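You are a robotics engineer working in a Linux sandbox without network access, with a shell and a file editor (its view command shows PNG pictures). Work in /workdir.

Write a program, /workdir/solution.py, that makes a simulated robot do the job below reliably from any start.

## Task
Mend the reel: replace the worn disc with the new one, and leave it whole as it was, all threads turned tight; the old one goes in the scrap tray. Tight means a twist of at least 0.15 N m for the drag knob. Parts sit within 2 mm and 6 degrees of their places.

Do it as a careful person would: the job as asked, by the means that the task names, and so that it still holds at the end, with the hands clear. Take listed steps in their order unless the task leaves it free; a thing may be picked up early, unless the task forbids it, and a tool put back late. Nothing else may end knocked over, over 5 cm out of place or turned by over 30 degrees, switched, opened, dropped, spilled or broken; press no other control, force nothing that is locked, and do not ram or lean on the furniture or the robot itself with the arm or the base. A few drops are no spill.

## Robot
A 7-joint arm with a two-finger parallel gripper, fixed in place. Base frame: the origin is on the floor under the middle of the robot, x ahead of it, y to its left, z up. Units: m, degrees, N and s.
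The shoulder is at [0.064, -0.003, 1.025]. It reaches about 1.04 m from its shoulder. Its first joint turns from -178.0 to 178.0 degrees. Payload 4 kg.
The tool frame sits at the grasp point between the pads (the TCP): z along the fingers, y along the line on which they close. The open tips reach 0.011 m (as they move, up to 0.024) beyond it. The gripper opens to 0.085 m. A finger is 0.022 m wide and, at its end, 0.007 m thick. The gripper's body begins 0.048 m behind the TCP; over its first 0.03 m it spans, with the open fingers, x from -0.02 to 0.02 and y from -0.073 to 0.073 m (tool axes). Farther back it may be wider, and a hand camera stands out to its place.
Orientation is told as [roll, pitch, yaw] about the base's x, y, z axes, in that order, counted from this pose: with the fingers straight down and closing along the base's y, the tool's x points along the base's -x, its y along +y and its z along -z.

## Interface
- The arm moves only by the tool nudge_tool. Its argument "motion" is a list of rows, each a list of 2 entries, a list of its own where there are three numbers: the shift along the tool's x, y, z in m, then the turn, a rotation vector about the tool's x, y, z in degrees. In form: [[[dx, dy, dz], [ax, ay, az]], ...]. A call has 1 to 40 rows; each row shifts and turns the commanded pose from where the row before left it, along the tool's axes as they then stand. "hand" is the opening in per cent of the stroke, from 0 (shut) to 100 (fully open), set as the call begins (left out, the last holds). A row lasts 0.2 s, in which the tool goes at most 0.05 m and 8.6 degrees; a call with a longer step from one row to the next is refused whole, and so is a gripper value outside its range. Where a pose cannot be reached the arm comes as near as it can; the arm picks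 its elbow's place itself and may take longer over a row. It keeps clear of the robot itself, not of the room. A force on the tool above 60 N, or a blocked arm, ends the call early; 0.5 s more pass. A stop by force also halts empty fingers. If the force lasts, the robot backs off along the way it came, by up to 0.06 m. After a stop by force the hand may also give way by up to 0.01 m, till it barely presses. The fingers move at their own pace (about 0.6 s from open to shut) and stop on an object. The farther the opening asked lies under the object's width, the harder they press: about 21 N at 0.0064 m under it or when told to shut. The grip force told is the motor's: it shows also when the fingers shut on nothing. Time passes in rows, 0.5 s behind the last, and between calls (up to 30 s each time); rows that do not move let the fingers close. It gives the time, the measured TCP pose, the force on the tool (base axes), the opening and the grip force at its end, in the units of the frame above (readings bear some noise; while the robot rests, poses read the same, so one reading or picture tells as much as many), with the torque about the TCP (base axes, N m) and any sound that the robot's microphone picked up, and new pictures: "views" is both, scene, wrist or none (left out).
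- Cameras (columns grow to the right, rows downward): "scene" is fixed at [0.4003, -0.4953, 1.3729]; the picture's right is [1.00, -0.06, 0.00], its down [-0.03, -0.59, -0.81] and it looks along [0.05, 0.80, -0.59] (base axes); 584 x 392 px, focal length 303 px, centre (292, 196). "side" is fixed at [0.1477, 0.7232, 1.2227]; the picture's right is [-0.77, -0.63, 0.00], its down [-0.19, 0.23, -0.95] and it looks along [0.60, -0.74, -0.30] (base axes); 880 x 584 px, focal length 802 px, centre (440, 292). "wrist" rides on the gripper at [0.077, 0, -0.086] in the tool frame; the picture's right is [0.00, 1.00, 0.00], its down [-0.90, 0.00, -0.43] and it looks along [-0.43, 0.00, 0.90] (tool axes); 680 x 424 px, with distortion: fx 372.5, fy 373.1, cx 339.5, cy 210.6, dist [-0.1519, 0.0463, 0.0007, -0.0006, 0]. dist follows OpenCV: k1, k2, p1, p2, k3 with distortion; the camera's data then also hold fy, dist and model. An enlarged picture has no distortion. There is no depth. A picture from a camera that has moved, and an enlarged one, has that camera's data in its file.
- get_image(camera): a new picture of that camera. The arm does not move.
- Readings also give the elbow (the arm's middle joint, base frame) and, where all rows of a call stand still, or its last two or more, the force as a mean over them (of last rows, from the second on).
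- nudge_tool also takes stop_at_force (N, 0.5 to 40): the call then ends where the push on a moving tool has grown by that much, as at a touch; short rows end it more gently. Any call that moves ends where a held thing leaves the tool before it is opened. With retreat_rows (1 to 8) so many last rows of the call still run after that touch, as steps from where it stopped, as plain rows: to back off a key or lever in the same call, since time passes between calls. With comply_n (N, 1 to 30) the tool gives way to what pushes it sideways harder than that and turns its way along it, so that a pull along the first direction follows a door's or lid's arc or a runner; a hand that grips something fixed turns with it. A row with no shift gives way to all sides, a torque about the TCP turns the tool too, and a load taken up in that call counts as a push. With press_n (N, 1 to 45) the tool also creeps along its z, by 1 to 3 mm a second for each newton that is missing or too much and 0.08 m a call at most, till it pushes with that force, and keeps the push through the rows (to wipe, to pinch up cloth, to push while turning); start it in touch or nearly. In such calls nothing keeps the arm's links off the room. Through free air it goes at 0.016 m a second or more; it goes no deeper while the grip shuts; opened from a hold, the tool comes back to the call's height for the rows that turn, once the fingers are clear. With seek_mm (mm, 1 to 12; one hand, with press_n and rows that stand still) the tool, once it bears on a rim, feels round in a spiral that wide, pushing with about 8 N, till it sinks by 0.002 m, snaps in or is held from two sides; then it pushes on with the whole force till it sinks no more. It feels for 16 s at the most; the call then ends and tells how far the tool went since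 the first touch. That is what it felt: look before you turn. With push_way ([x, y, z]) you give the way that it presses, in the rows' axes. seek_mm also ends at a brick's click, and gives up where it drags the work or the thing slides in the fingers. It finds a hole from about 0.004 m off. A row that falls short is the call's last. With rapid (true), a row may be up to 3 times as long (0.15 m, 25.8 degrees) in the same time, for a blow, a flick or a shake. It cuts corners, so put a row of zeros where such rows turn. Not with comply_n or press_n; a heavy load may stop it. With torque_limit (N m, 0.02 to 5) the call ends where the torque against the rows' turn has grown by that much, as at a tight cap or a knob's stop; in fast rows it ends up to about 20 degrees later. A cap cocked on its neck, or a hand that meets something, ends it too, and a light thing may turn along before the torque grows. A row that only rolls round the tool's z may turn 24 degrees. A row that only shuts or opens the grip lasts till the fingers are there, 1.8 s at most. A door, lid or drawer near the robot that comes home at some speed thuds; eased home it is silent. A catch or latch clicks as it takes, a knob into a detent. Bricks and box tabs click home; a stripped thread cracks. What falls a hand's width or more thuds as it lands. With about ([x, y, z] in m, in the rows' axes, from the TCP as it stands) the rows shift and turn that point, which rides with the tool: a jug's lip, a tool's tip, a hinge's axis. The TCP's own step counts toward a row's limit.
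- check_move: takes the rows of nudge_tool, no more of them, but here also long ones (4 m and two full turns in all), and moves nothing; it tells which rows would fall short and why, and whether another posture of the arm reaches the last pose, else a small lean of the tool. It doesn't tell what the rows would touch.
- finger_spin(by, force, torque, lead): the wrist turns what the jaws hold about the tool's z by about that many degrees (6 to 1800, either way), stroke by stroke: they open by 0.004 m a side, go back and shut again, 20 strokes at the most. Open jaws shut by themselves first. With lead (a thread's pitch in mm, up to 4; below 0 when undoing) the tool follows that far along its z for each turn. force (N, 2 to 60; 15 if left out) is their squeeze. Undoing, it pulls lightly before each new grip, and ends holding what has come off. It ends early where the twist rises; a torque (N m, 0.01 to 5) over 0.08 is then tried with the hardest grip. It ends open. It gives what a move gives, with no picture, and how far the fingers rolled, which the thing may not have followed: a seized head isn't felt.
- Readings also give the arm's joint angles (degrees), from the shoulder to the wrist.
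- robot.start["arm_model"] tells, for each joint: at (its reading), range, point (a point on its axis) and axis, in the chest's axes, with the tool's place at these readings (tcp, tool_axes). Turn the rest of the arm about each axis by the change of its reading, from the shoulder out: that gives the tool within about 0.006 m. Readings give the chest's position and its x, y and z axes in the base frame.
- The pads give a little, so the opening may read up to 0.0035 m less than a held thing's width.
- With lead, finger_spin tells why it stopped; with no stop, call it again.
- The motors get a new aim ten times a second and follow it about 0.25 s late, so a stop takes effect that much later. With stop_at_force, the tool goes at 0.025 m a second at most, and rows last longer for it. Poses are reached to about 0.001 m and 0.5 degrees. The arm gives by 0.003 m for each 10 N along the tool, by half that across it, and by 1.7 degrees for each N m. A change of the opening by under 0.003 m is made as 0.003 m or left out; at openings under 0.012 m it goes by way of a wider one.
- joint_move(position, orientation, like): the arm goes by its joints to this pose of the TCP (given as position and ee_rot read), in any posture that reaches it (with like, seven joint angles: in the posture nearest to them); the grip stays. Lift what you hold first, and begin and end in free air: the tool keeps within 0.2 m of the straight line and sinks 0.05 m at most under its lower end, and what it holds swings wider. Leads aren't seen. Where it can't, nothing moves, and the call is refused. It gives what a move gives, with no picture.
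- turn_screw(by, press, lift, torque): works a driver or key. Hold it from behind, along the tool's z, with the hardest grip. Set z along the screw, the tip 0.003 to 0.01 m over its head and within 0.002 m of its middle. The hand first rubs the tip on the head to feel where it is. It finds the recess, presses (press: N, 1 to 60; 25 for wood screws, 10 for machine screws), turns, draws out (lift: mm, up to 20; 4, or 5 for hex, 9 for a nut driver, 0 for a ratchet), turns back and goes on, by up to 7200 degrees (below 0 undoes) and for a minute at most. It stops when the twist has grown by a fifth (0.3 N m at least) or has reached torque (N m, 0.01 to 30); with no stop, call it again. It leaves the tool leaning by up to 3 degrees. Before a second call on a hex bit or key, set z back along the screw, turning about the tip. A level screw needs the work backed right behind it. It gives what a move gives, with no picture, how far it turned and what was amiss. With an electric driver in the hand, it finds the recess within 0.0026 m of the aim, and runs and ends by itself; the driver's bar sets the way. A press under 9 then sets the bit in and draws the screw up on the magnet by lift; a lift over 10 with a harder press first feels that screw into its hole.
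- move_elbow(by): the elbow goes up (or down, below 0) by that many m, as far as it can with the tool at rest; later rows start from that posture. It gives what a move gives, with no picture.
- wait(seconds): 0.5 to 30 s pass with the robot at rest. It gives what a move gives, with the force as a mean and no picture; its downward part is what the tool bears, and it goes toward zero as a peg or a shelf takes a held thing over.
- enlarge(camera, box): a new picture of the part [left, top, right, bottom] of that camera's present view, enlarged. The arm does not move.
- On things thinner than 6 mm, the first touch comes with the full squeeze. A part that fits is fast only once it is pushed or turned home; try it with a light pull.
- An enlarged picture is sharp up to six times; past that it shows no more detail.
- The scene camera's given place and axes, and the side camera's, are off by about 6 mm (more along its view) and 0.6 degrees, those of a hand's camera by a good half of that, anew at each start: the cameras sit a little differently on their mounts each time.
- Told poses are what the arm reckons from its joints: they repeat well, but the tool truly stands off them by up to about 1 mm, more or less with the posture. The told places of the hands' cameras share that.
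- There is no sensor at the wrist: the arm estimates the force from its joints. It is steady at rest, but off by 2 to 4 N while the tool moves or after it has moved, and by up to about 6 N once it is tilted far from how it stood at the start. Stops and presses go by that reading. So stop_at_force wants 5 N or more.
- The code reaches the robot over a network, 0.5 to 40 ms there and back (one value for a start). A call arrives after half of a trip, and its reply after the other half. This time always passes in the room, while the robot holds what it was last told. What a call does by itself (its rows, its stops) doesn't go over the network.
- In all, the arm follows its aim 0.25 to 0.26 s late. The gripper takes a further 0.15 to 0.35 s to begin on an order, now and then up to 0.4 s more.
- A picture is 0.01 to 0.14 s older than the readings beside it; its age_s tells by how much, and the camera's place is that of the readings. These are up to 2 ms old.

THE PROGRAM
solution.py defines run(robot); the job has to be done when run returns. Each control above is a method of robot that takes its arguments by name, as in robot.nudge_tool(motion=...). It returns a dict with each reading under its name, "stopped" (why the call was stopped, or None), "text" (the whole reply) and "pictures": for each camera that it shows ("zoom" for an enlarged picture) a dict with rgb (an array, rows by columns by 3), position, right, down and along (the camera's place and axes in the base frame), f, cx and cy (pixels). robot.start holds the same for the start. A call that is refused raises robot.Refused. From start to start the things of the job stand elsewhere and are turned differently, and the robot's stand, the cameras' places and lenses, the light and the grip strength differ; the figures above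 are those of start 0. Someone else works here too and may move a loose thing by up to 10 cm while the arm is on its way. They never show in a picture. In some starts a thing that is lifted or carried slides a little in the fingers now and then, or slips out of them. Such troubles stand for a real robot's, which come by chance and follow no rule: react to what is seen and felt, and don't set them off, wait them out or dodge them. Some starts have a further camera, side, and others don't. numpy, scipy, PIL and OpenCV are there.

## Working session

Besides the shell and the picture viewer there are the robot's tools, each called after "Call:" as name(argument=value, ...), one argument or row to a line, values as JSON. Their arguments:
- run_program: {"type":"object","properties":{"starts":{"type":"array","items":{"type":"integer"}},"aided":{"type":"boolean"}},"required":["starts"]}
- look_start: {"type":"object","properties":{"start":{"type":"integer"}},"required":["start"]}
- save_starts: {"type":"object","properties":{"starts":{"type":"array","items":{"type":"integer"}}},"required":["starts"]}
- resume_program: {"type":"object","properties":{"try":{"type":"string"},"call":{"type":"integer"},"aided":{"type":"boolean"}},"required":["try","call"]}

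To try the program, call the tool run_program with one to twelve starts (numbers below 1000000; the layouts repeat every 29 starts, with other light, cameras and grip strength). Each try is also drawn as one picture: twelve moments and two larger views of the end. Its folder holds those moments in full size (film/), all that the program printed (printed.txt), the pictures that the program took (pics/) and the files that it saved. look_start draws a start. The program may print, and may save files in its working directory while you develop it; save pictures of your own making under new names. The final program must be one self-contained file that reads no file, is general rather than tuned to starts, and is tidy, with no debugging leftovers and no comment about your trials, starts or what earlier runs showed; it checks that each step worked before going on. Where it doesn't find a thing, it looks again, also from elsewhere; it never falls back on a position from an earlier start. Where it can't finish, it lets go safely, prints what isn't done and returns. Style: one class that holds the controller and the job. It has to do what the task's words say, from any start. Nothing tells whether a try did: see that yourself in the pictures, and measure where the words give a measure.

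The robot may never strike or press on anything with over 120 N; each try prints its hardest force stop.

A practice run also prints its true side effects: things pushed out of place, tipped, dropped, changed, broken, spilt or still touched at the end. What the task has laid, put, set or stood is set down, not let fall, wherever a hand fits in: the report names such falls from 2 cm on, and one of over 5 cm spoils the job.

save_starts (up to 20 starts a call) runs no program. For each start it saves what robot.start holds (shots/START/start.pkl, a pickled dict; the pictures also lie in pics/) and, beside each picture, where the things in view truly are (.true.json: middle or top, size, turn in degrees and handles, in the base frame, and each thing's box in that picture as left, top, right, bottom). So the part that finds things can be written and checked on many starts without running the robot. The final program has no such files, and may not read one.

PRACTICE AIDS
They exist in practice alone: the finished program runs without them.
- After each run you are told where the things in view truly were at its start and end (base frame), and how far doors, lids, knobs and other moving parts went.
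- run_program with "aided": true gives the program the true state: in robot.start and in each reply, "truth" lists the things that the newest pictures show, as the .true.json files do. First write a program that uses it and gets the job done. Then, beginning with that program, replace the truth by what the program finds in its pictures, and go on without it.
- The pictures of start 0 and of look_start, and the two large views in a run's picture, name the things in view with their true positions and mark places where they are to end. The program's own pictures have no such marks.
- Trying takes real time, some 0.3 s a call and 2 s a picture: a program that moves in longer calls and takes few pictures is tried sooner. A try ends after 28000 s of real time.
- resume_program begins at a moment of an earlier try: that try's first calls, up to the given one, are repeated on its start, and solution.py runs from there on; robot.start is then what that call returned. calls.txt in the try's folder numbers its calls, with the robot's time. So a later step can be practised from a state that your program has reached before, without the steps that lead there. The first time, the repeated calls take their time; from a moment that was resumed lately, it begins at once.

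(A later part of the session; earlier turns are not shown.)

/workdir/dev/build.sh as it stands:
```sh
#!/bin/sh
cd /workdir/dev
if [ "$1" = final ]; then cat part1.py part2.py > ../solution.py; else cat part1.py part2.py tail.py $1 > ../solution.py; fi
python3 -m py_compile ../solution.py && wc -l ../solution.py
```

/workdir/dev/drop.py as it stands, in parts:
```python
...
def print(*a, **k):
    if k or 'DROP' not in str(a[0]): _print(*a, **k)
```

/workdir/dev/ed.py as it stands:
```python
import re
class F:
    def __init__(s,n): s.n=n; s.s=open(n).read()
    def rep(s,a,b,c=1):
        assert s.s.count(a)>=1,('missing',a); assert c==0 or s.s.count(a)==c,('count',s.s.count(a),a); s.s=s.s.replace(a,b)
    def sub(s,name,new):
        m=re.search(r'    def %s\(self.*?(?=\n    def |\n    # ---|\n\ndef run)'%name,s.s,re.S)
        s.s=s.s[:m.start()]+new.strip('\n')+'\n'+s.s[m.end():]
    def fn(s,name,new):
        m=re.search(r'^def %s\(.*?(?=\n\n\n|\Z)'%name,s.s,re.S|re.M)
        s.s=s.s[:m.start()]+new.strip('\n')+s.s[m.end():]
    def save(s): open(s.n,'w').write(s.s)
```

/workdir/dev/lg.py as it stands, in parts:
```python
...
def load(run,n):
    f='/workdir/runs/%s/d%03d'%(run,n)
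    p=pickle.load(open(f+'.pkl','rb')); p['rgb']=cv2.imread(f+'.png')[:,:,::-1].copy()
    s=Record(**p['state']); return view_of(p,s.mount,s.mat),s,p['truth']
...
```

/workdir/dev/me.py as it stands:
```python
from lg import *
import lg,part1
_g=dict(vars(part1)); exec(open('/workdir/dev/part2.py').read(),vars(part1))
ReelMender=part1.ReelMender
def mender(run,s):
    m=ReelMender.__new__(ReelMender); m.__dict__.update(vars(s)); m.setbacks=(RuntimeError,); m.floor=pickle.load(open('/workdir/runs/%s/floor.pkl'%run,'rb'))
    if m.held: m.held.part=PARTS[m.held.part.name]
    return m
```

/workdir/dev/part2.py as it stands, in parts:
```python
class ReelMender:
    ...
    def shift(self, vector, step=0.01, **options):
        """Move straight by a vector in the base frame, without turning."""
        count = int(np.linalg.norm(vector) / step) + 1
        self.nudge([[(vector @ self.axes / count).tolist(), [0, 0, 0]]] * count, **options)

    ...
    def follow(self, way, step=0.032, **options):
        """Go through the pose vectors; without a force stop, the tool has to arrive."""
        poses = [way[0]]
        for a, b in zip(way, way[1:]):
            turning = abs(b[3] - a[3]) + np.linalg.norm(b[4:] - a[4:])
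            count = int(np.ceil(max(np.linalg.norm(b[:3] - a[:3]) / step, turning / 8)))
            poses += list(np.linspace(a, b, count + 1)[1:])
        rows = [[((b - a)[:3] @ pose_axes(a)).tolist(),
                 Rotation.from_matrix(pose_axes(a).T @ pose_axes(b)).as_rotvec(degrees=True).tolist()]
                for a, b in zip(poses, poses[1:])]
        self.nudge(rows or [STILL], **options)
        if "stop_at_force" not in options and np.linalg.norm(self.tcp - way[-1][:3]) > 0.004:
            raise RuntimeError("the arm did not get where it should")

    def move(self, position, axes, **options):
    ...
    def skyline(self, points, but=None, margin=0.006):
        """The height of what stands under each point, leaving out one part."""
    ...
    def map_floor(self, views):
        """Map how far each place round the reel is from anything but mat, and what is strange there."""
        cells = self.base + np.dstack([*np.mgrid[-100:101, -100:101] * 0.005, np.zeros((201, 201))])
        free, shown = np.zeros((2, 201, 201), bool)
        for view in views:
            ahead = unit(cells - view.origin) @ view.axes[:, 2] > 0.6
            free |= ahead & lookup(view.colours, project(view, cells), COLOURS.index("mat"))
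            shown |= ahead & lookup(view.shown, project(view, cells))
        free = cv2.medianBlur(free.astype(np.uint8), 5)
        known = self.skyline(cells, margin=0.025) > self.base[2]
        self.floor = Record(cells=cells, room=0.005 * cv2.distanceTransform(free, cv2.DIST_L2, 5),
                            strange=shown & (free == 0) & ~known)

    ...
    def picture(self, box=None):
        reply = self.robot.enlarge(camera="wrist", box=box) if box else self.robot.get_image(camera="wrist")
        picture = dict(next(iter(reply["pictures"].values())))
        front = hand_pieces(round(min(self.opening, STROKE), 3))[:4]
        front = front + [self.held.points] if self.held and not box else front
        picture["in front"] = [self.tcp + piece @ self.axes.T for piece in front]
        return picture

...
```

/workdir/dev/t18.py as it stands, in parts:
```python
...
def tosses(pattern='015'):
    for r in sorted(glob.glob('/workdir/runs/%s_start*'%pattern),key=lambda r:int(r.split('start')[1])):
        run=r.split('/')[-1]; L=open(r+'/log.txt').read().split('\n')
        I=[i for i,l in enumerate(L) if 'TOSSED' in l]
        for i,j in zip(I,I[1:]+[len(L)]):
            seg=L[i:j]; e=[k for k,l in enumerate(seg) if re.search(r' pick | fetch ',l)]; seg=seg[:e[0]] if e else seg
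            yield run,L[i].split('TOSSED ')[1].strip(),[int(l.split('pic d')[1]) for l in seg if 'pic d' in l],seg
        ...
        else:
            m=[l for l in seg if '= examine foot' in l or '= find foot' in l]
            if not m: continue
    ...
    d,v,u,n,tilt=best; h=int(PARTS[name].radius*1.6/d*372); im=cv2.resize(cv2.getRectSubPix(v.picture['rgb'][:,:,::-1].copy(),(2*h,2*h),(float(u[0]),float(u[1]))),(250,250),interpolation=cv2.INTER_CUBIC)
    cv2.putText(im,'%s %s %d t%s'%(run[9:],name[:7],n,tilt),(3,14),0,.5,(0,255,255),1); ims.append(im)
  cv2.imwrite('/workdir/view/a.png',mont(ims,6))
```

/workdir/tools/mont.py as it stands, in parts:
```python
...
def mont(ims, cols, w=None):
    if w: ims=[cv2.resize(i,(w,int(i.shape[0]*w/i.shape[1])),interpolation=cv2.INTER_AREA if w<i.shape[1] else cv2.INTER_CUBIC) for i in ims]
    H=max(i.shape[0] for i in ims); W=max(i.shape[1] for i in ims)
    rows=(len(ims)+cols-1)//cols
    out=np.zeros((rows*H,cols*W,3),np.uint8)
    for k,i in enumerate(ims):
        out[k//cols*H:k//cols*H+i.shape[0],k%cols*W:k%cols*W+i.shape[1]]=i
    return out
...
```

Call:
resume_program(
  try="016_start6",
  call=140,
  aided=true,
)

```text
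start 6: the program ran to its end; ended at 611 s after 3 calls; force stops 0; side effects: none; picture: runs/017_start6/film.png
truly, at the start (base frame, m): new disc middle [0.745, -0.08, 0.739], turned -140.0 degrees; line spool middle [0.71, 0.1, 0.804], turned -90.0 degrees; drag collar middle [0.71, 0.1, 0.828], turned -90.0 degrees; drag knob middle [0.71, 0.1, 0.843], turned -90.0 degrees; scrap tray top [0.78, -0.23, 0.734], turned -90.0 degrees
truly, at the end (base frame, m): new disc middle [0.745, -0.08, 0.739], turned -140.0 degrees; ratchet plate middle [0.71, 0.1, 0.778], turned -90.0 degrees; line spool middle [0.579, 0.119, 0.785], turned -56.0 degrees; drag collar middle [0.66, 0.27, 0.736], turned -76.0 degrees; drag knob middle [0.545, 0.156, 0.739], turned -89.0 degrees; worn disc middle [0.71, 0.1, 0.775], turned -90.0 degrees; scrap tray top [0.78, -0.23, 0.734], turned -90.0 degrees; scrap tray middle [0.78, -0.23, 0.741], turned -90.0 degrees
[0.5006, -0.5001, 1.1536] [16.2, 14.5, -178.0] [-34.0, 38.2, 42.4, 41.2, -31.1, 85.8, 61.0]
every row is in reach
time: 608.8
position: [0.6049, 0.1171, 0.8863]
ee_rot: [1.5, -3.4, 113.9]
wrist_force: [0.3, -0.2, 1.7]
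ft_torque: [0.12, 0.03, 0.17]
opening: 0.0473
grip_force: 0.0
joint angles: [36.9, 51.6, 55.3, 74.4, -43.4, 78.2, -47.5]
elbow: [0.3311, 0.1939, 1.2818]
joints allow a turn about the tool's z of: [140.0, -290.0]
chest position: [0.0, -0.0, 1.0248]
chest axes: [[1.0, 0.0, 0.0], [0.0, 1.0, 0.0], [0.0, 0.0, 1.0]]
[0.6048, 0.1172, 0.8865]
```

```bash
cd /workdir/dev; python3 - <<'E'
from ed import *
f=F('part2.py')
f.rep('''        if "stop_at_force" not in options and np.linalg.norm(self.tcp - way[-1][:3]) > 0.004:
            raise RuntimeError("the arm did not get where it should")
''','''        if "stop_at_force" not in options:
            if not self.stopped and 0.003 < np.linalg.norm(way[-1][:3] - self.tcp) < 0.02:
                self.shift(way[-1][:3] - self.tcp)
            if np.linalg.norm(way[-1][:3] - self.tcp) > 0.004:
                raise RuntimeError("the arm did not get where it should")
''')
f.rep('''strange=shown & (free == 0) & ~known)''','''strange=shown & on_bench & (free == 0) & ~known)''')
f.rep('''        known = self.skyline(cells, margin=0.025) > self.base[2]
''','''        on_bench, known = np.cumsum(free, 0) > 0, self.skyline(cells, margin=0.025) > self.base[2]
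''')
f.save()
E
cat > t28.py <<'E'
from t18 import *
ims=[]
for run,name,ns,seg in tosses('016'):
    if not any('nowhere' in l for l in seg): continue
    print('==',run,name); print('\n'.join(l[:170] for l in seg if '= examine' in l or ' examine ' in l)[:900])
    ns=[int(l.split('pic d')[1]) for l in seg if 'pic d' in l]
    for n in ns[:4]:
        v,s,t=load(run,n); im=v.picture['rgb'][:,:,::-1].copy(); cv2.putText(im,'%s %s %d'%(run[9:],name,n),(3,20),0,.7,(0,255,255),2); ims.append(im)
cv2.imwrite('/workdir/view/a.png',mont([cv2.resize(i,(408,254),interpolation=cv2.INTER_AREA) for i in ims],4))
E
python3 t28.py
```

```text
== 016_start4 line spool
 396.8     examine line spool [725.5, 87.9, 810.0]
 408.9     = examine foot[711.4, 99.4, 774.7] tilt180.0 s0.33 h151 TRUE [0.854, 0.427, 0.78] z[0.708, 0.852] tilt90 yaw-126.0
 425.4     examine line spool [696.6, 103.6, 781.7]
 437.4     = examine foot[705.5, 103.0, 774.7] tilt180.0 s0.13 h11 TRUE [0.854, 0.427, 0.78] z[0.708, 0.852] tilt90 yaw-126.0
 456.3     examine line spool [707.0, 84.5, 790.5]
 469.8     = examine foot[705.6, 94.7, 774.7] tilt180.0 s0.21 h-141 TRUE [0.854, 0.427, 0.78] z[0.708, 0.852] tilt90 yaw-126.0
 486.4     examine line spool [1007.5, -100.0, 759.2]
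 486.4     = examine view TRUE [0.854, 0.427, 0.78] z[0.708, 0.852] tilt90 yaw-126.0
 493.4     examine line spool [689.4, -94.9, 740.9]
 505.9     = examine foot[705.7, -80.2, 774.7] tilt180.0 s0.03 h-23 TRUE [0.854, 0.427, 0.78] z[0.708, 0.852] tilt90 yaw-126.0
 524.5     examine line spool [596.3, 862.1, 782.
== 016_start4 worn disc
1143.8     examine worn disc [733.0, -204.3, 754.9]
1157.1     = examine foot[764.6, -202.0, 747.2] tilt180.0 s0.13 TRUE [0.692, 0.085, 0.801] z[0.752, 0.85] tilt70 yaw-57.0 OLD
1170.8     examine worn disc [697.0, 78.3, 824.2]
1183.0     = examine foot[693.6, 77.6, 747.2] tilt180.0 s0.12 TRUE [0.692, 0.085, 0.801] z[0.752, 0.85] tilt70 yaw-57.0
1194.8     examine worn disc [354.3, 44.5, 764.9]
1207.8     = examine foot[354.1, 15.9, 774.6] tilt124.3 s0.18 TRUE [0.692, 0.085, 0.801] z[0.752, 0.85] tilt70 yaw-57.0 OLD
1216.9     examine worn disc [353.2, -63.1, 769.0]
1229.1     = examine foot[352.7, -66.3, 764.0] tilt124.3 s0.16 TRUE [0.692, 0.085, 0.801] z[0.752, 0.85] tilt70 yaw-57.0 OLD
1240.9     examine worn disc [607.2, 159.1, 800.8]
1252.8     = examine foot[605.3, 149.9, 747.2] tilt180.0 s0.16 TRUE [0.692, 0.085, 0.801] z[0.752, 0.85] tilt70 yaw-57.0
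1268.3     examine worn disc [
== 016_start7 line spool
 338.3     examine line spool [644.8, -76.2, 762.8]
 350.9     = examine foot[642.7, -54.7, 707.2] tilt25.2 s0.19 h103 TRUE [0.424, 0.089, 0.027] z[0.0, 0.053] tilt0 yaw-26.0
 369.2     examine line spool [895.9, 98.3, 790.9]
 382.9     = examine foot[937.8, 111.8, 772.5] tilt64.4 s0.23 h99 TRUE [0.424, 0.089, 0.027] z[0.0, 0.053] tilt0 yaw-26.0
 395.1     examine line spool [880.9, -7.8, 756.7]
 408.7     = examine foot[901.7, 2.6, 780.5] tilt100.1 s0.22 h-64 TRUE [0.424, 0.089, 0.027] z[0.0, 0.053] tilt0 yaw-26.0
 419.9     examine line spool [660.2, -71.9, 748.3]
 433.1     = examine foot[664.1, -72.7, 774.6] tilt180.0 s0.03 h-53 TRUE [0.424, 0.089, 0.027] z[0.0, 0.053] tilt0 yaw-26.0
 451.4     examine line spool [594.3, 863.4, 777.6]
 451.4     = examine view TRUE [0.424, 0.089, 0.027] z[0.0, 0.053] tilt0 yaw-26.0
 461.5     examine line spool [816.3, -435.9, 769.4]
 475.1     = exa
== 016_start7 ratchet plate
 841.0     examine ratchet plate [753.9, 107.4, 813.0]
 852.2     = examine foot[710.5, 98.8, 765.6] tilt0.0 s0.28 TRUE [0.68, 0.074, 0.779] z[0.755, 0.803] tilt160 yaw-49.0
 863.5     examine ratchet plate [693.0, 135.6, 784.4]
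 874.6     = examine foot[710.5, 98.8, 766.8] tilt0.0 s0.31 TRUE [0.68, 0.074, 0.779] z[0.755, 0.803] tilt160 yaw-49.0
 887.9     examine ratchet plate [1007.3, 243.9, 739.9]
 887.9     = examine view TRUE [0.68, 0.074, 0.779] z[0.755, 0.803] tilt160 yaw-49.0
 895.4     examine ratchet plate [750.6, 69.4, 758.4]
 908.7     = examine foot[710.5, 98.8, 767.4] tilt0.0 s0.22 TRUE [0.68, 0.074, 0.779] z[0.755, 0.803] tilt160 yaw-49.0
 922.3     examine ratchet plate [720.9, 101.1, 880.6]
 933.1     = examine foot[710.5, 98.8, 768.0] tilt0.0 s0.24 TRUE [0.68, 0.074, 0.779] z[0.755, 0.803] tilt160 yaw-49.0
 944.9     examine ratchet plate [721.8, 123.3, 881.5]
 956.8   
```

View /workdir/view/a.png

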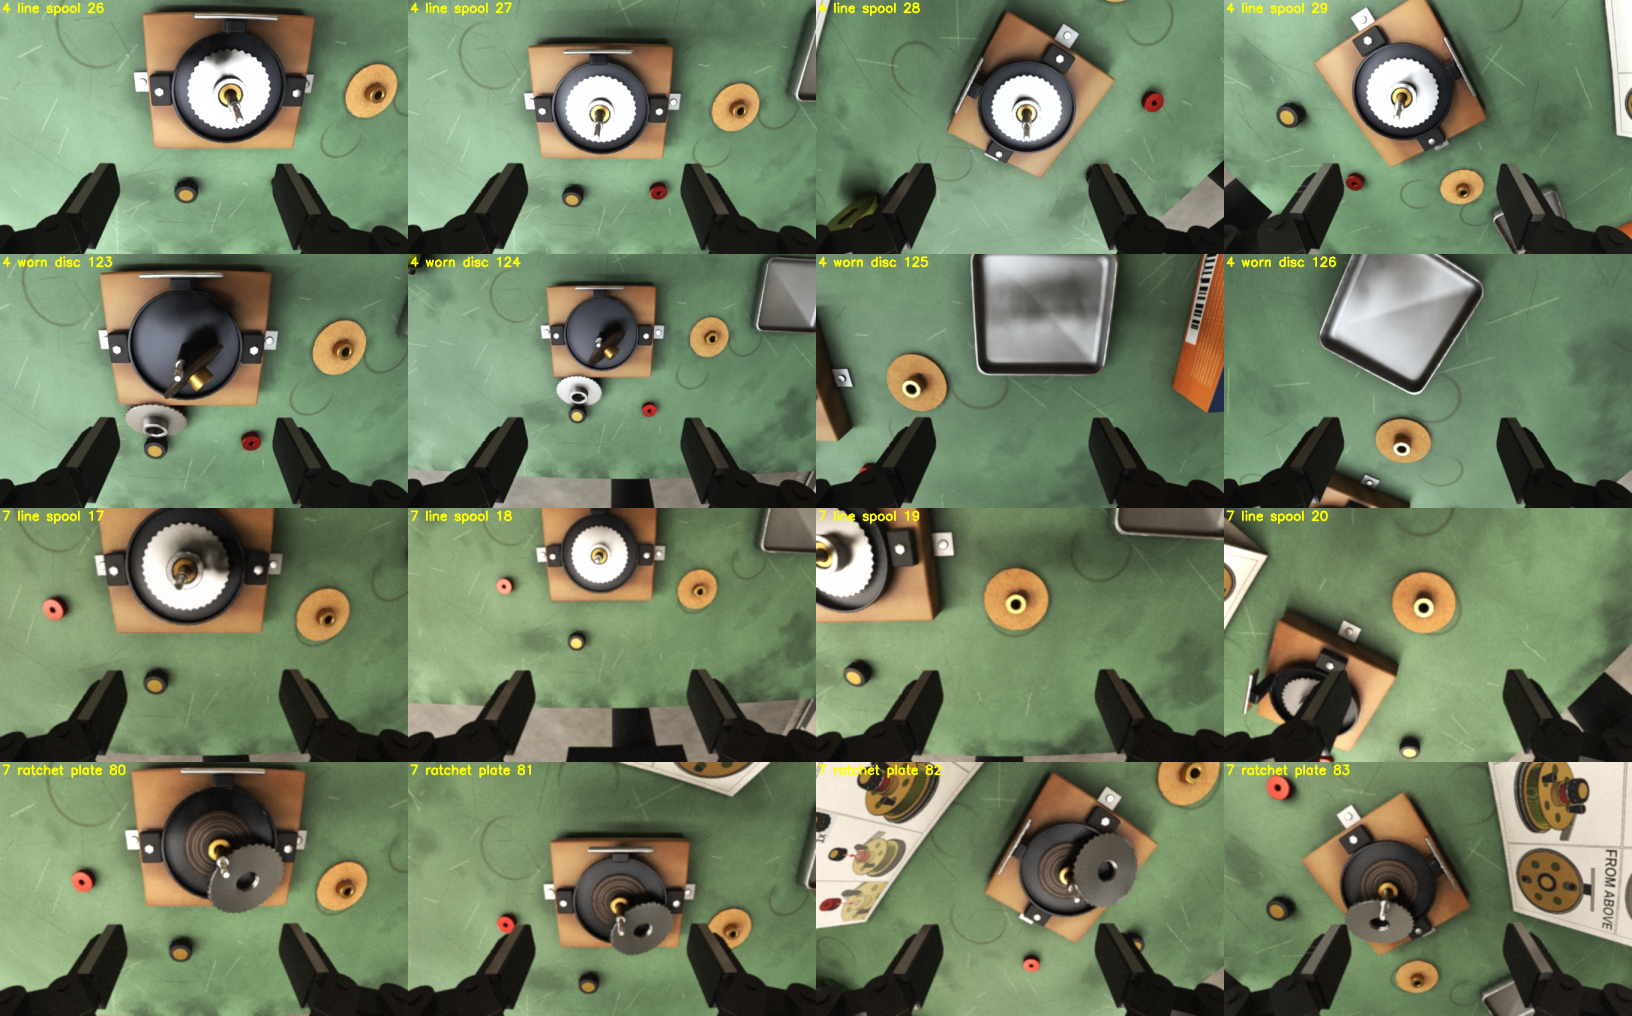

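```bash
cd /workdir/dev; cp part1.py part1_v13.py; cp part2.py part2_v13.py; ./build.sh
```

```text
1259 ../solution.py
```

Call:
run_program(
  starts=[47,52,53,54,55,56,57,58,59,60,61,62],
  aided=true,
)

```text
start 47: the program ran to its end; ended at 686 s after 180 calls; force stops 0; side effects: none; picture: runs/018_start47/film.png
truly, at the start (base frame, m): new disc middle [0.546, -0.089, 0.739], turned 168.0 degrees; line spool middle [0.61, 0.1, 0.804], turned -90.0 degrees; drag collar middle [0.61, 0.1, 0.828], turned -90.0 degrees; drag knob middle [0.61, 0.1, 0.843], turned -90.0 degrees; scrap tray top [0.68, -0.23, 0.734], turned -90.0 degrees
truly, at the end (base frame, m): new disc middle [0.61, 0.1, 0.775], turned -171.0 degrees; line spool middle [0.61, 0.1, 0.804], turned -91.0 degrees; drag collar middle [0.61, 0.099, 0.828], turned -91.0 degrees; drag knob middle [0.61, 0.1, 0.843], turned 0.0 degrees; worn disc middle [0.682, -0.232, 0.743], turned -121.0 degrees; scrap tray top [0.68, -0.23, 0.734], turned -90.0 degrees; leaflet middle [0.906, 0.109, 0.863], turned -70.0 degrees; scrap tray middle [0.68, -0.23, 0.741], turned -90.0 degrees
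The reel is mended.

start 52: the program ran to its end; ended at 706 s after 188 calls; force stops 0; side effects: none; picture: runs/018_start52/film.png
truly, at the start (base frame, m): new disc middle [0.617, 0.097, 0.739], turned -19.0 degrees; ratchet plate middle [0.61, 0.25, 0.778], turned -90.0 degrees; line spool middle [0.61, 0.25, 0.804], turned -90.0 degrees; drag collar middle [0.61, 0.25, 0.828], turned -90.0 degrees; drag knob middle [0.61, 0.25, 0.843], turned -90.0 degrees; scrap tray top [0.68, -0.08, 0.734], turned -90.0 degrees
truly, at the end (base frame, m): new disc middle [0.61, 0.25, 0.775], turned -6.0 degrees; ratchet plate middle [0.61, 0.25, 0.778], turned -91.0 degrees; line spool middle [0.61, 0.25, 0.804], turned -91.0 degrees; drag collar middle [0.61, 0.25, 0.828], turned -85.0 degrees; drag knob middle [0.61, 0.25, 0.843], turned 8.0 degrees; worn disc middle [0.682, -0.081, 0.743], turned -121.0 degrees; scrap tray top [0.68, -0.08, 0.734], turned -90.0 degrees; leaflet middle [0.877, 0.357, 0.863], turned -89.0 degrees; scrap tray middle [0.68, -0.08, 0.741], turned -90.0 degrees
Setback in the step 'put on the ratchet plate': the fingers missed the ratchet plate.
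The reel is mended.

start 53: the program ran to its end; ended at 679 s after 182 calls; force stops 0; side effects: none; picture: runs/018_start53/film.png
truly, at the start (base frame, m): new disc middle [0.699, 0.052, 0.739], turned 0.0 degrees; ratchet plate middle [0.61, 0.2, 0.778], turned -90.0 degrees; line spool middle [0.61, 0.2, 0.804], turned -90.0 degrees; drag collar middle [0.61, 0.2, 0.828], turned -90.0 degrees; drag knob middle [0.61, 0.2, 0.843], turned -90.0 degrees; scrap tray top [0.68, -0.13, 0.734], turned -90.0 degrees
truly, at the end (base frame, m): new disc middle [0.61, 0.2, 0.775], turned 18.0 degrees; ratchet plate middle [0.611, 0.2, 0.778], turned -89.0 degrees; line spool middle [0.61, 0.2, 0.804], turned -90.0 degrees; drag collar middle [0.61, 0.2, 0.828], turned -88.0 degrees; drag knob middle [0.61, 0.2, 0.843], turned -174.0 degrees; worn disc middle [0.69, -0.131, 0.743], turned -120.0 degrees; scrap tray top [0.68, -0.13, 0.734], turned -90.0 degrees; leaflet middle [0.896, 0.303, 0.863], turned -96.0 degrees; scrap tray middle [0.68, -0.13, 0.741], turned -90.0 degrees
The reel is mended.

start 54: the program ran to its end; ended at 705 s after 194 calls; force stops 0; side effects: none; picture: runs/018_start54/film.png
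truly, at the start (base frame, m): new disc middle [0.685, -0.086, 0.739], turned -5.0 degrees; line spool middle [0.61, 0.1, 0.804], turned -90.0 degrees; drag collar middle [0.61, 0.1, 0.828], turned -90.0 degrees; drag knob middle [0.61, 0.1, 0.843], turned -90.0 degrees; scrap tray top [0.68, -0.23, 0.734], turned -90.0 degrees
truly, at the end (base frame, m): new disc middle [0.61, 0.1, 0.775], turned -62.0 degrees; line spool middle [0.61, 0.1, 0.804], turned -94.0 degrees; drag collar middle [0.61, 0.099, 0.828], turned -98.0 degrees; drag knob middle [0.61, 0.1, 0.843], turned 0.0 degrees; scrap tray top [0.68, -0.23, 0.734], turned -90.0 degrees; leaflet middle [0.933, -0.011, 0.863], turned -106.0 degrees; scrap tray middle [0.68, -0.23, 0.741], turned -90.0 degrees
Setback in the step 'put on the ratchet plate': the ratchet plate slipped from the fingers.
The reel is mended.

start 55: the program ran to its end; ended at 699 s after 188 calls; force stops 0; side effects: none; picture: runs/018_start55/film.png
truly, at the start (base frame, m): new disc middle [0.674, -0.132, 0.739], turned 141.0 degrees; line spool middle [0.66, 0.05, 0.804], turned -90.0 degrees; drag collar middle [0.66, 0.05, 0.828], turned -90.0 degrees; drag knob middle [0.66, 0.05, 0.843], turned -90.0 degrees; scrap tray top [0.73, -0.28, 0.734], turned -90.0 degrees
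truly, at the end (base frame, m): new disc middle [0.66, 0.05, 0.775], turned 155.0 degrees; line spool middle [0.66, 0.05, 0.804], turned -90.0 degrees; drag collar middle [0.66, 0.05, 0.828], turned -91.0 degrees; drag knob middle [0.66, 0.05, 0.843], turned -2.0 degrees; worn disc middle [0.73, -0.281, 0.743], turned -118.0 degrees; scrap tray top [0.73, -0.28, 0.734], turned -90.0 degrees; leaflet middle [1.011, -0.015, 0.863], turned -82.0 degrees; scrap tray middle [0.73, -0.28, 0.741], turned -90.0 degrees
Setback in the step 'put on the ratchet plate': the fingers missed the ratchet plate.
The reel is mended.

start 56: the program ran to its end; ended at 679 s after 180 calls; force stops 0; side effects: none; picture: runs/018_start56/film.png
truly, at the start (base frame, m): new disc middle [0.566, -0.036, 0.739], turned 23.0 degrees; line spool middle [0.56, 0.15, 0.804], turned -90.0 degrees; drag collar middle [0.56, 0.15, 0.828], turned -90.0 degrees; drag knob middle [0.56, 0.15, 0.843], turned -90.0 degrees; scrap tray top [0.63, -0.18, 0.734], turned -90.0 degrees; scrap tray middle [0.63, -0.18, 0.741], turned -90.0 degrees
truly, at the end (base frame, m): new disc middle [0.56, 0.15, 0.775], turned 45.0 degrees; line spool middle [0.56, 0.15, 0.804], turned -92.0 degrees; drag collar middle [0.561, 0.15, 0.828], turned -91.0 degrees; drag knob middle [0.56, 0.15, 0.843], turned -176.0 degrees; worn disc middle [0.631, -0.181, 0.743], turned -125.0 degrees; scrap tray top [0.63, -0.18, 0.734], turned -90.0 degrees; scrap tray middle [0.63, -0.18, 0.741], turned -90.0 degrees; leaflet middle [0.942, 0.024, 0.863], turned -87.0 degrees
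The reel is mended.

start 57: the program ran to its end; ended at 676 s after 180 calls; force stops 0; side effects: none; picture: runs/018_start57/film.png
truly, at the start (base frame, m): new disc middle [0.486, -0.002, 0.739], turned 40.0 degrees; ratchet plate middle [0.61, 0.2, 0.778], turned -90.0 degrees; line spool middle [0.61, 0.2, 0.804], turned -90.0 degrees; drag collar middle [0.61, 0.2, 0.828], turned -90.0 degrees; drag knob middle [0.61, 0.2, 0.843], turned -90.0 degrees; worn disc middle [0.61, 0.2, 0.775], turned -90.0 degrees; scrap tray top [0.68, -0.13, 0.734], turned -90.0 degrees
truly, at the end (base frame, m): new disc middle [0.61, 0.2, 0.775], turned 58.0 degrees; ratchet plate middle [0.611, 0.201, 0.778], turned -89.0 degrees; line spool middle [0.61, 0.2, 0.804], turned -90.0 degrees; drag collar middle [0.609, 0.2, 0.828], turned -90.0 degrees; drag knob middle [0.61, 0.2, 0.843], turned -171.0 degrees; worn disc middle [0.681, -0.132, 0.743], turned -122.0 degrees; scrap tray top [0.68, -0.13, 0.734], turned -90.0 degrees; leaflet middle [0.822, 0.339, 0.863], turned -88.0 degrees; scrap tray middle [0.68, -0.13, 0.741], turned -90.0 degrees
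The reel is mended.

start 58: the program ran to its end; ended at 685 s after 180 calls; force stops 0; side effects: none; picture: runs/018_start58/film.png
truly, at the start (base frame, m): new disc middle [0.646, 0.012, 0.739], turned -160.0 degrees; ratchet plate middle [0.71, 0.15, 0.778], turned -90.0 degrees; line spool middle [0.71, 0.15, 0.804], turned -90.0 degrees; drag collar middle [0.71, 0.15, 0.828], turned -90.0 degrees; drag knob middle [0.71, 0.15, 0.843], turned -90.0 degrees; scrap tray top [0.687, -0.12, 0.734], turned 177.0 degrees; scrap tray middle [0.687, -0.12, 0.741], turned 177.0 degrees
truly, at the end (base frame, m): new disc middle [0.711, 0.15, 0.775], turned -149.0 degrees; ratchet plate middle [0.711, 0.15, 0.778], turned -91.0 degrees; line spool middle [0.71, 0.149, 0.804], turned -90.0 degrees; drag collar middle [0.71, 0.15, 0.828], turned -93.0 degrees; drag knob middle [0.71, 0.15, 0.843], turned -1.0 degrees; worn disc middle [0.688, -0.121, 0.743], turned -115.0 degrees; scrap tray top [0.687, -0.12, 0.734], turned 177.0 degrees; leaflet middle [1.003, 0.191, 0.863], turned -79.0 degrees; scrap tray middle [0.687, -0.12, 0.741], turned 177.0 degrees
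The reel is mended.

start 59: the program ran to its end; ended at 683 s after 189 calls; force stops 0; side effects: none; picture: runs/018_start59/film.png
truly, at the start (base frame, m): new disc middle [0.678, 0.028, 0.739], turned -80.0 degrees; ratchet plate middle [0.61, 0.2, 0.778], turned -90.0 degrees; line spool middle [0.61, 0.2, 0.804], turned -90.0 degrees; drag collar middle [0.61, 0.2, 0.828], turned -90.0 degrees; drag knob middle [0.61, 0.2, 0.843], turned -90.0 degrees; worn disc middle [0.61, 0.2, 0.775], turned -90.0 degrees; scrap tray top [0.68, -0.13, 0.734], turned -90.0 degrees
truly, at the end (base frame, m): new disc middle [0.61, 0.2, 0.775], turned -62.0 degrees; ratchet plate middle [0.61, 0.2, 0.778], turned -89.0 degrees; line spool middle [0.61, 0.2, 0.804], turned -90.0 degrees; drag collar middle [0.61, 0.201, 0.828], turned -89.0 degrees; drag knob middle [0.61, 0.2, 0.843], turned -167.0 degrees; worn disc middle [0.682, -0.132, 0.743], turned -120.0 degrees; scrap tray top [0.68, -0.13, 0.734], turned -90.0 degrees; leaflet middle [0.979, 0.153, 0.863], turned -89.0 degrees; scrap tray middle [0.68, -0.13, 0.741], turned -90.0 degrees
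Setback in the step 'screw the drag knob tight': the fingers missed the drag knob.
The reel is mended.

start 60: the program ran to its end; ended at 716 s after 186 calls; force stops 0; side effects: none; picture: runs/018_start60/film.png
truly, at the start (base frame, m): new disc middle [0.697, -0.062, 0.739], turned -86.0 degrees; ratchet plate middle [0.66, 0.15, 0.778], turned -90.0 degrees; line spool middle [0.66, 0.15, 0.804], turned -90.0 degrees; drag collar middle [0.66, 0.15, 0.828], turned -90.0 degrees; drag knob middle [0.66, 0.15, 0.843], turned -90.0 degrees; worn disc middle [0.66, 0.15, 0.775], turned -90.0 degrees; scrap tray top [0.73, -0.18, 0.734], turned -90.0 degrees
truly, at the end (base frame, m): new disc middle [0.66, 0.15, 0.775], turned -59.0 degrees; ratchet plate middle [0.661, 0.151, 0.778], turned -95.0 degrees; line spool middle [0.66, 0.149, 0.804], turned -90.0 degrees; drag collar middle [0.661, 0.15, 0.828], turned -132.0 degrees; drag knob middle [0.66, 0.15, 0.843], turned 3.0 degrees; worn disc middle [0.731, -0.181, 0.743], turned -120.0 degrees; scrap tray top [0.73, -0.18, 0.734], turned -90.0 degrees; leaflet middle [0.875, 0.191, 0.863], turned -89.0 degrees; scrap tray middle [0.73, -0.18, 0.741], turned -90.0 degrees
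The reel is mended.

start 61: the program ran to its end; ended at 684 s after 184 calls; force stops 0; side effects: none; picture: runs/018_start61/film.png
truly, at the start (base frame, m): new disc middle [0.492, -0.04, 0.739], turned -54.0 degrees; line spool middle [0.56, 0.15, 0.804], turned -90.0 degrees; drag collar middle [0.56, 0.15, 0.828], turned -90.0 degrees; drag knob middle [0.56, 0.15, 0.843], turned -90.0 degrees; scrap tray top [0.63, -0.18, 0.734], turned -90.0 degrees
truly, at the end (base frame, m): new disc middle [0.56, 0.15, 0.775], turned -32.0 degrees; line spool middle [0.56, 0.15, 0.804], turned -90.0 degrees; drag collar middle [0.561, 0.15, 0.828], turned -91.0 degrees; drag knob middle [0.56, 0.15, 0.843], turned -176.0 degrees; scrap tray top [0.63, -0.18, 0.734], turned -90.0 degrees; leaflet middle [0.843, 0.153, 0.863], turned -82.0 degrees; scrap tray middle [0.63, -0.18, 0.741], turned -90.0 degrees
The reel is mended.

start 62: the program ran to its end; ended at 688 s after 180 calls; force stops 0; side effects: none; picture: runs/018_start62/film.png
truly, at the start (base frame, m): new disc middle [0.703, -0.09, 0.739], turned 8.0 degrees; ratchet plate middle [0.71, 0.1, 0.778], turned -90.0 degrees; line spool middle [0.71, 0.1, 0.804], turned -90.0 degrees; drag collar middle [0.71, 0.1, 0.828], turned -90.0 degrees; drag knob middle [0.71, 0.1, 0.843], turned -90.0 degrees; scrap tray top [0.78, -0.23, 0.734], turned -90.0 degrees
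truly, at the end (base frame, m): new disc middle [0.71, 0.1, 0.775], turned 24.0 degrees; ratchet plate middle [0.711, 0.099, 0.778], turned -90.0 degrees; line spool middle [0.71, 0.1, 0.804], turned -99.0 degrees; drag collar middle [0.71, 0.1, 0.828], turned -91.0 degrees; drag knob middle [0.71, 0.1, 0.843], turned 2.0 degrees; worn disc middle [0.78, -0.232, 0.743], turned -121.0 degrees; scrap tray top [0.78, -0.23, 0.734], turned -90.0 degrees; leaflet middle [1.086, 0.065, 0.863], turned -96.0 degrees; scrap tray middle [0.78, -0.23, 0.741], turned -90.0 degrees
The reel is mended.
```

```bash
cd /workdir/runs; grep 'line spool\|= base\|TRUE.*yaw' 018_start62/log.txt | grep -v spot_ | grep 'base\| h-\?[0-9]' | cut -c1-200; for r in 54 61; do grep -A40 'scrap worn' 018_start$r/log.txt | grep '= find\|= tray' | cut -c1-170;  grep -B6 -m1 'put_on new' 018_start$r/log.txt | cut -c1-170; done; for r in 52 55 59; do grep -B9 -A14 -m1 '!! pick' 018_start$r/log.txt | grep -v 'spot_\|pic d' | cut -c1-170; echo; done
```

```text
  39.2   = tray[770.0, -233.0, 730.0] h90 s0.84 TRUE [0.78, -0.23, 0.741] z[0.73, 0.752] tilt0 yaw-90.0
  39.2 = base [710.2, 99.8, 730.0] mount [-5.2  0.4  4. ] [-0.07  0.11 -0.15] 0.0 0.0 TRUE [0.71, 0.1, 0.843] z[0.834, 0.852] tilt0 yaw-90.0
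 297.7   = find foot[710.2, 99.8, 778.0] tilt0.0 s0.61 h-180 TRUE [0.71, 0.1, 0.804] z[0.778, 0.831] tilt0 yaw-90.0
 297.7   pick line spool foot[710.2, 99.8, 778.0] tilt0.0 s0.61 h-180
 317.1   = find foot[650.6, 290.1, 730.0] tilt0.0 s0.73 h-153 TRUE [0.65, 0.29, 0.756] z[0.73, 0.783] tilt0 yaw-64.0
 344.3   = tray[781.0, -232.0, 730.0] h90 s1.07 TRUE [0.78, -0.23, 0.741] z[0.73, 0.752] tilt0 yaw-90.0
 373.4   = tray[782.0, -232.0, 730.0] h90 s1.07 TRUE [0.78, -0.23, 0.741] z[0.73, 0.752] tilt0 yaw-90.0
 431.9   = find foot[650.7, 290.0, 730.0] tilt0.0 s0.76 h-153 TRUE [0.65, 0.29, 0.756] z[0.73, 0.783] tilt0 yaw-64.0
 431.9   fetch line spool foot[650.7, 290.0, 730.0] tilt0.0 s0.76 h-153
 431.9     pick line spool foot[650.7, 290.0, 730.0] tilt0.0 s0.76 h-153
 454.4   = find foot[710.2, 99.8, 778.0] tilt0.0 s0.57 h-9 TRUE [0.71, 0.1, 0.804] z[0.778, 0.831] tilt0 yaw-99.0
 345.9   = tray[682.0, -232.0, 730.0] h90 s1.08 TRUE [0.68, -0.23, 0.741] z[0.73, 0.752] tilt0 yaw-90.0
 350.4   = find foot[610.2, 100.1, 766.0] tilt0.0 s0.65 TRUE [0.61, 0.1, 0.775] z[0.766, 0.783] tilt0 yaw-90.0
 374.3   = tray[682.0, -231.0, 730.0] h90 s1.09 TRUE [0.68, -0.23, 0.741] z[0.73, 0.752] tilt0 yaw-90.0
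 375.5   = find foot[682.3, -232.3, 734.0] tilt0.0 s1.02 TRUE [0.682, -0.232, 0.743] z[0.734, 0.751] tilt0 yaw-126.0
 374.3   find worn disc
 375.5       #90 [682.8, -230.1, 904.7] [0, 0, 180] o85.3 F [-0.3, -0.2, 2.2] j3 2 j7 21 
 375.5       #91 pic d021
 375.5     = spot_on_spindle foot[610.2, 100.1, 762.0] tilt0.0 s0.00 
 375.5     = spot_on_bench foot[682.3, -232.3, 734.0] tilt0.0 s1.02 
 375.5   = find foot[682.3, -232.3, 734.0] tilt0.0 s1.02 TRUE [0.682, -0.232, 0.743] z[0.734, 0.751] tilt0 yaw-126.0
 375.5 put_on new disc
 336.8   = tray[633.0, -182.0, 730.0] h91 s1.06 TRUE [0.63, -0.18, 0.741] z[0.73, 0.752] tilt0 yaw-90.0
 341.3   = find foot[561.1, 149.9, 765.9] tilt0.0 s0.64 TRUE [0.56, 0.149, 0.775] z[0.766, 0.783] tilt0 yaw-90.0
 367.6   = tray[633.0, -183.0, 730.0] h90 s1.05 TRUE [0.63, -0.18, 0.741] z[0.73, 0.752] tilt0 yaw-90.0
 367.6   find worn disc
 368.8       #94 [632.6, -181.5, 904.9] [0, 0, 180] o85.1 F [0.0, -1.8, 1.2] j3 2 j7 19 
 368.8       #95 pic d023
 368.8     = spot_on_spindle foot[561.1, 149.9, 761.9] tilt0.0 s0.00 
 368.8     = spot_on_bench foot[633.2, -181.8, 733.9] tilt0.0 s1.02 
 368.8   = find foot[633.2, -181.8, 733.9] tilt0.0 s1.02 TRUE [0.631, -0.181, 0.743] z[0.734, 0.751] tilt0 yaw-125.0
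 368.8 put_on new disc
 410.3   = find foot[471.1, 400.7, 729.9] tilt0.0 s0.82 TRUE [0.471, 0.401, 0.738] z[0.73, 0.746] tilt0 yaw-70.0
 410.3   fetch ratchet plate foot[471.1, 400.7, 729.9] tilt0.0 s0.82
 410.3     pick ratchet plate foot[471.1, 400.7, 729.9] tilt0.0 s0.82
 410.3       = plan_grasp grasp [471.1, 400.7, 758.9] yl[-136.0, 0.0, 0.0] w34 o48 c0 
 414.5         #109 [470.5, 400.4, 813.7] [0, 0, -136] o47.3 F [-0.5, -0.3, -0.7] j3 -7 j7 -4 
 414.5       . refine foot[470.7, 400.8, 729.9] tilt0.0 s0.84
 417.3         #111 [469.8, 400.6, 758.7] [0, 0, -136] o47.3 F [0.0, 0.9, 0.2] j3 -6 j7 -5 
 418.5         #112 [469.8, 400.6, 758.8] [0, 0, -136] o23.1 F [-0.1, 0.8, 0.3] j3 -6 j7 -5 
 418.5     !! pick RuntimeError('the fingers missed the ratchet plate')
 418.5   !! fetch RuntimeError('the fingers missed the ratchet plate')
 418.5 !! put_on RuntimeError('the fingers missed the ratchet plate')
 418.5 let_go
 419.6     #113 [469.8, 400.6, 758.8] [0, 0, -136] o37.1 F [-0.1, 1.0, 0.2] j3 -6 j7 -5 
 421.1     #114 [470.7, 401.1, 809.7] [0, 0, -136] o37.1 F [-1.2, 0.1, -1.0] j3 -7 j7 -4 
 421.1 put_on ratchet plate
 421.1   find ratchet plate
 423.5       #115 [471.3, 399.7, 904.7] [0, 0, 180] o85.1 F [-1.0, 1.5, 0.4] j3 2 j7 -42 
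 423.5   = find foot[480.0, 468.5, 729.9] tilt0.0 s0.81 TRUE [0.48, 0.469, 0.738] z[0.73, 0.746] tilt0 yaw-68.0
 423.5   fetch ratchet plate foot[480.0, 468.5, 729.9] tilt0.0 s0.81
 423.5     pick ratchet plate foot[480.0, 468.5, 729.9] tilt0.0 s0.81

 405.5   = find foot[520.2, 161.8, 728.9] tilt0.0 s0.78 TRUE [0.521, 0.161, 0.738] z[0.73, 0.746] tilt0 yaw-76.0
 405.5   fetch ratchet plate foot[520.2, 161.8, 728.9] tilt0.0 s0.78
 405.5     pick ratchet plate foot[520.2, 161.8, 728.9] tilt0.0 s0.78
 405.5       = plan_grasp grasp [520.2, 161.8, 757.9] yl[-161.0, 0.0, 0.0] w34 o48 c0 
 408.8         #109 [520.2, 162.2, 812.6] [0, 0, -161] o47.3 F [0.9, 0.7, -1.1] j3 3 j7 3 
 408.8       . refine foot[519.0, 162.2, 728.9] tilt0.0 s0.80
 411.6         #111 [519.6, 162.1, 757.3] [0, 0, -160] o47.3 F [0.3, -0.2, 0.4] j3 3 j7 3 
 412.8         #112 [519.6, 162.1, 757.4] [0, 0, -160] o23.1 F [0.3, -0.3, 0.5] j3 3 j7 3 
 412.8     !! pick RuntimeError('the fingers missed the ratchet plate')
 412.8   !! fetch RuntimeError('the fingers missed the ratchet plate')
 412.8 !! put_on RuntimeError('the fingers missed the ratchet plate')
 412.8 let_go
 413.7     #113 [519.7, 162.1, 757.4] [0, 0, -160] o37.2 F [0.2, -0.3, 0.5] j3 3 j7 3 
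 415.2     #114 [519.7, 162.1, 807.8] [0, 0, -160] o37.2 F [0.3, 0.0, -0.1] j3 3 j7 2 
 415.2 put_on ratchet plate
 415.2   find ratchet plate
 417.0       #115 [519.4, 162.2, 903.4] [0, 0, -180] o85.3 F [-0.3, 0.0, -0.2] j3 9 j7 -13 
 417.0   = find foot[459.5, 171.6, 728.9] tilt0.0 s0.79 TRUE [0.46, 0.17, 0.738] z[0.73, 0.746] tilt0 yaw-79.0
 417.0   fetch ratchet plate foot[459.5, 171.6, 728.9] tilt0.0 s0.79
 417.0     pick ratchet plate foot[459.5, 171.6, 728.9] tilt0.0 s0.79

 463.7   = find foot[559.7, 369.9, 730.1] tilt0.0 s0.97 TRUE [0.56, 0.37, 0.739] z[0.73, 0.748] tilt0 yaw109.0
 463.7   fetch drag knob foot[559.7, 369.9, 730.1] tilt0.0 s0.97
 463.7     pick drag knob foot[559.7, 369.9, 730.1] tilt0.0 s0.97
 463.7       = plan_grasp grasp [559.7, 369.9, 756.1] yl[-143.0, 0.0, 0.0] w34 o48 c0 
 467.1         #155 [559.7, 370.5, 811.4] [0, 0, -144] o48.3 F [-0.7, 0.0, 0.0] j3 -5 j7 -3 
 467.1       . refine foot[559.6, 369.9, 730.1] tilt0.0 s0.96
 470.1         #157 [559.4, 370.1, 754.7] [0, 0, -144] o48.3 F [0.8, 0.6, 1.8] j3 -5 j7 -3 
 471.2         #158 [559.6, 369.8, 755.2] [0, 0, -143] o24.4 F [0.4, 0.0, 0.6] j3 -5 j7 -3 
 471.2     !! pick RuntimeError('the fingers missed the drag knob')
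 471.2   !! fetch RuntimeError('the fingers missed the drag knob')
 471.2 !! screw_on RuntimeError('the fingers missed the drag knob')
 471.2 let_go
 472.5     #159 [559.6, 369.9, 755.2] [0, 0, -143] o38.4 F [0.4, 0.1, 0.6] j3 -5 j7 -3 
 474.0     #160 [559.8, 370.5, 806.2] [0, 0, -143] o38.4 F [0.2, 0.6, -0.6] j3 -5 j7 -3 
 474.0 screw_on drag knob
 474.0   find drag knob
 476.5       #161 [560.0, 370.2, 904.4] [0, 0, 180] o84.8 F [0.1, -0.3, 0.1] j3 1 j7 -35 
 476.5   = find foot[495.4, 314.7, 730.1] tilt0.0 s0.99 TRUE [0.495, 0.316, 0.739] z[0.73, 0.748] tilt0 yaw113.0
 476.5   fetch drag knob foot[495.4, 314.7, 730.1] tilt0.0 s0.99
 476.5     pick drag knob foot[495.4, 314.7, 730.1] tilt0.0 s0.99
```

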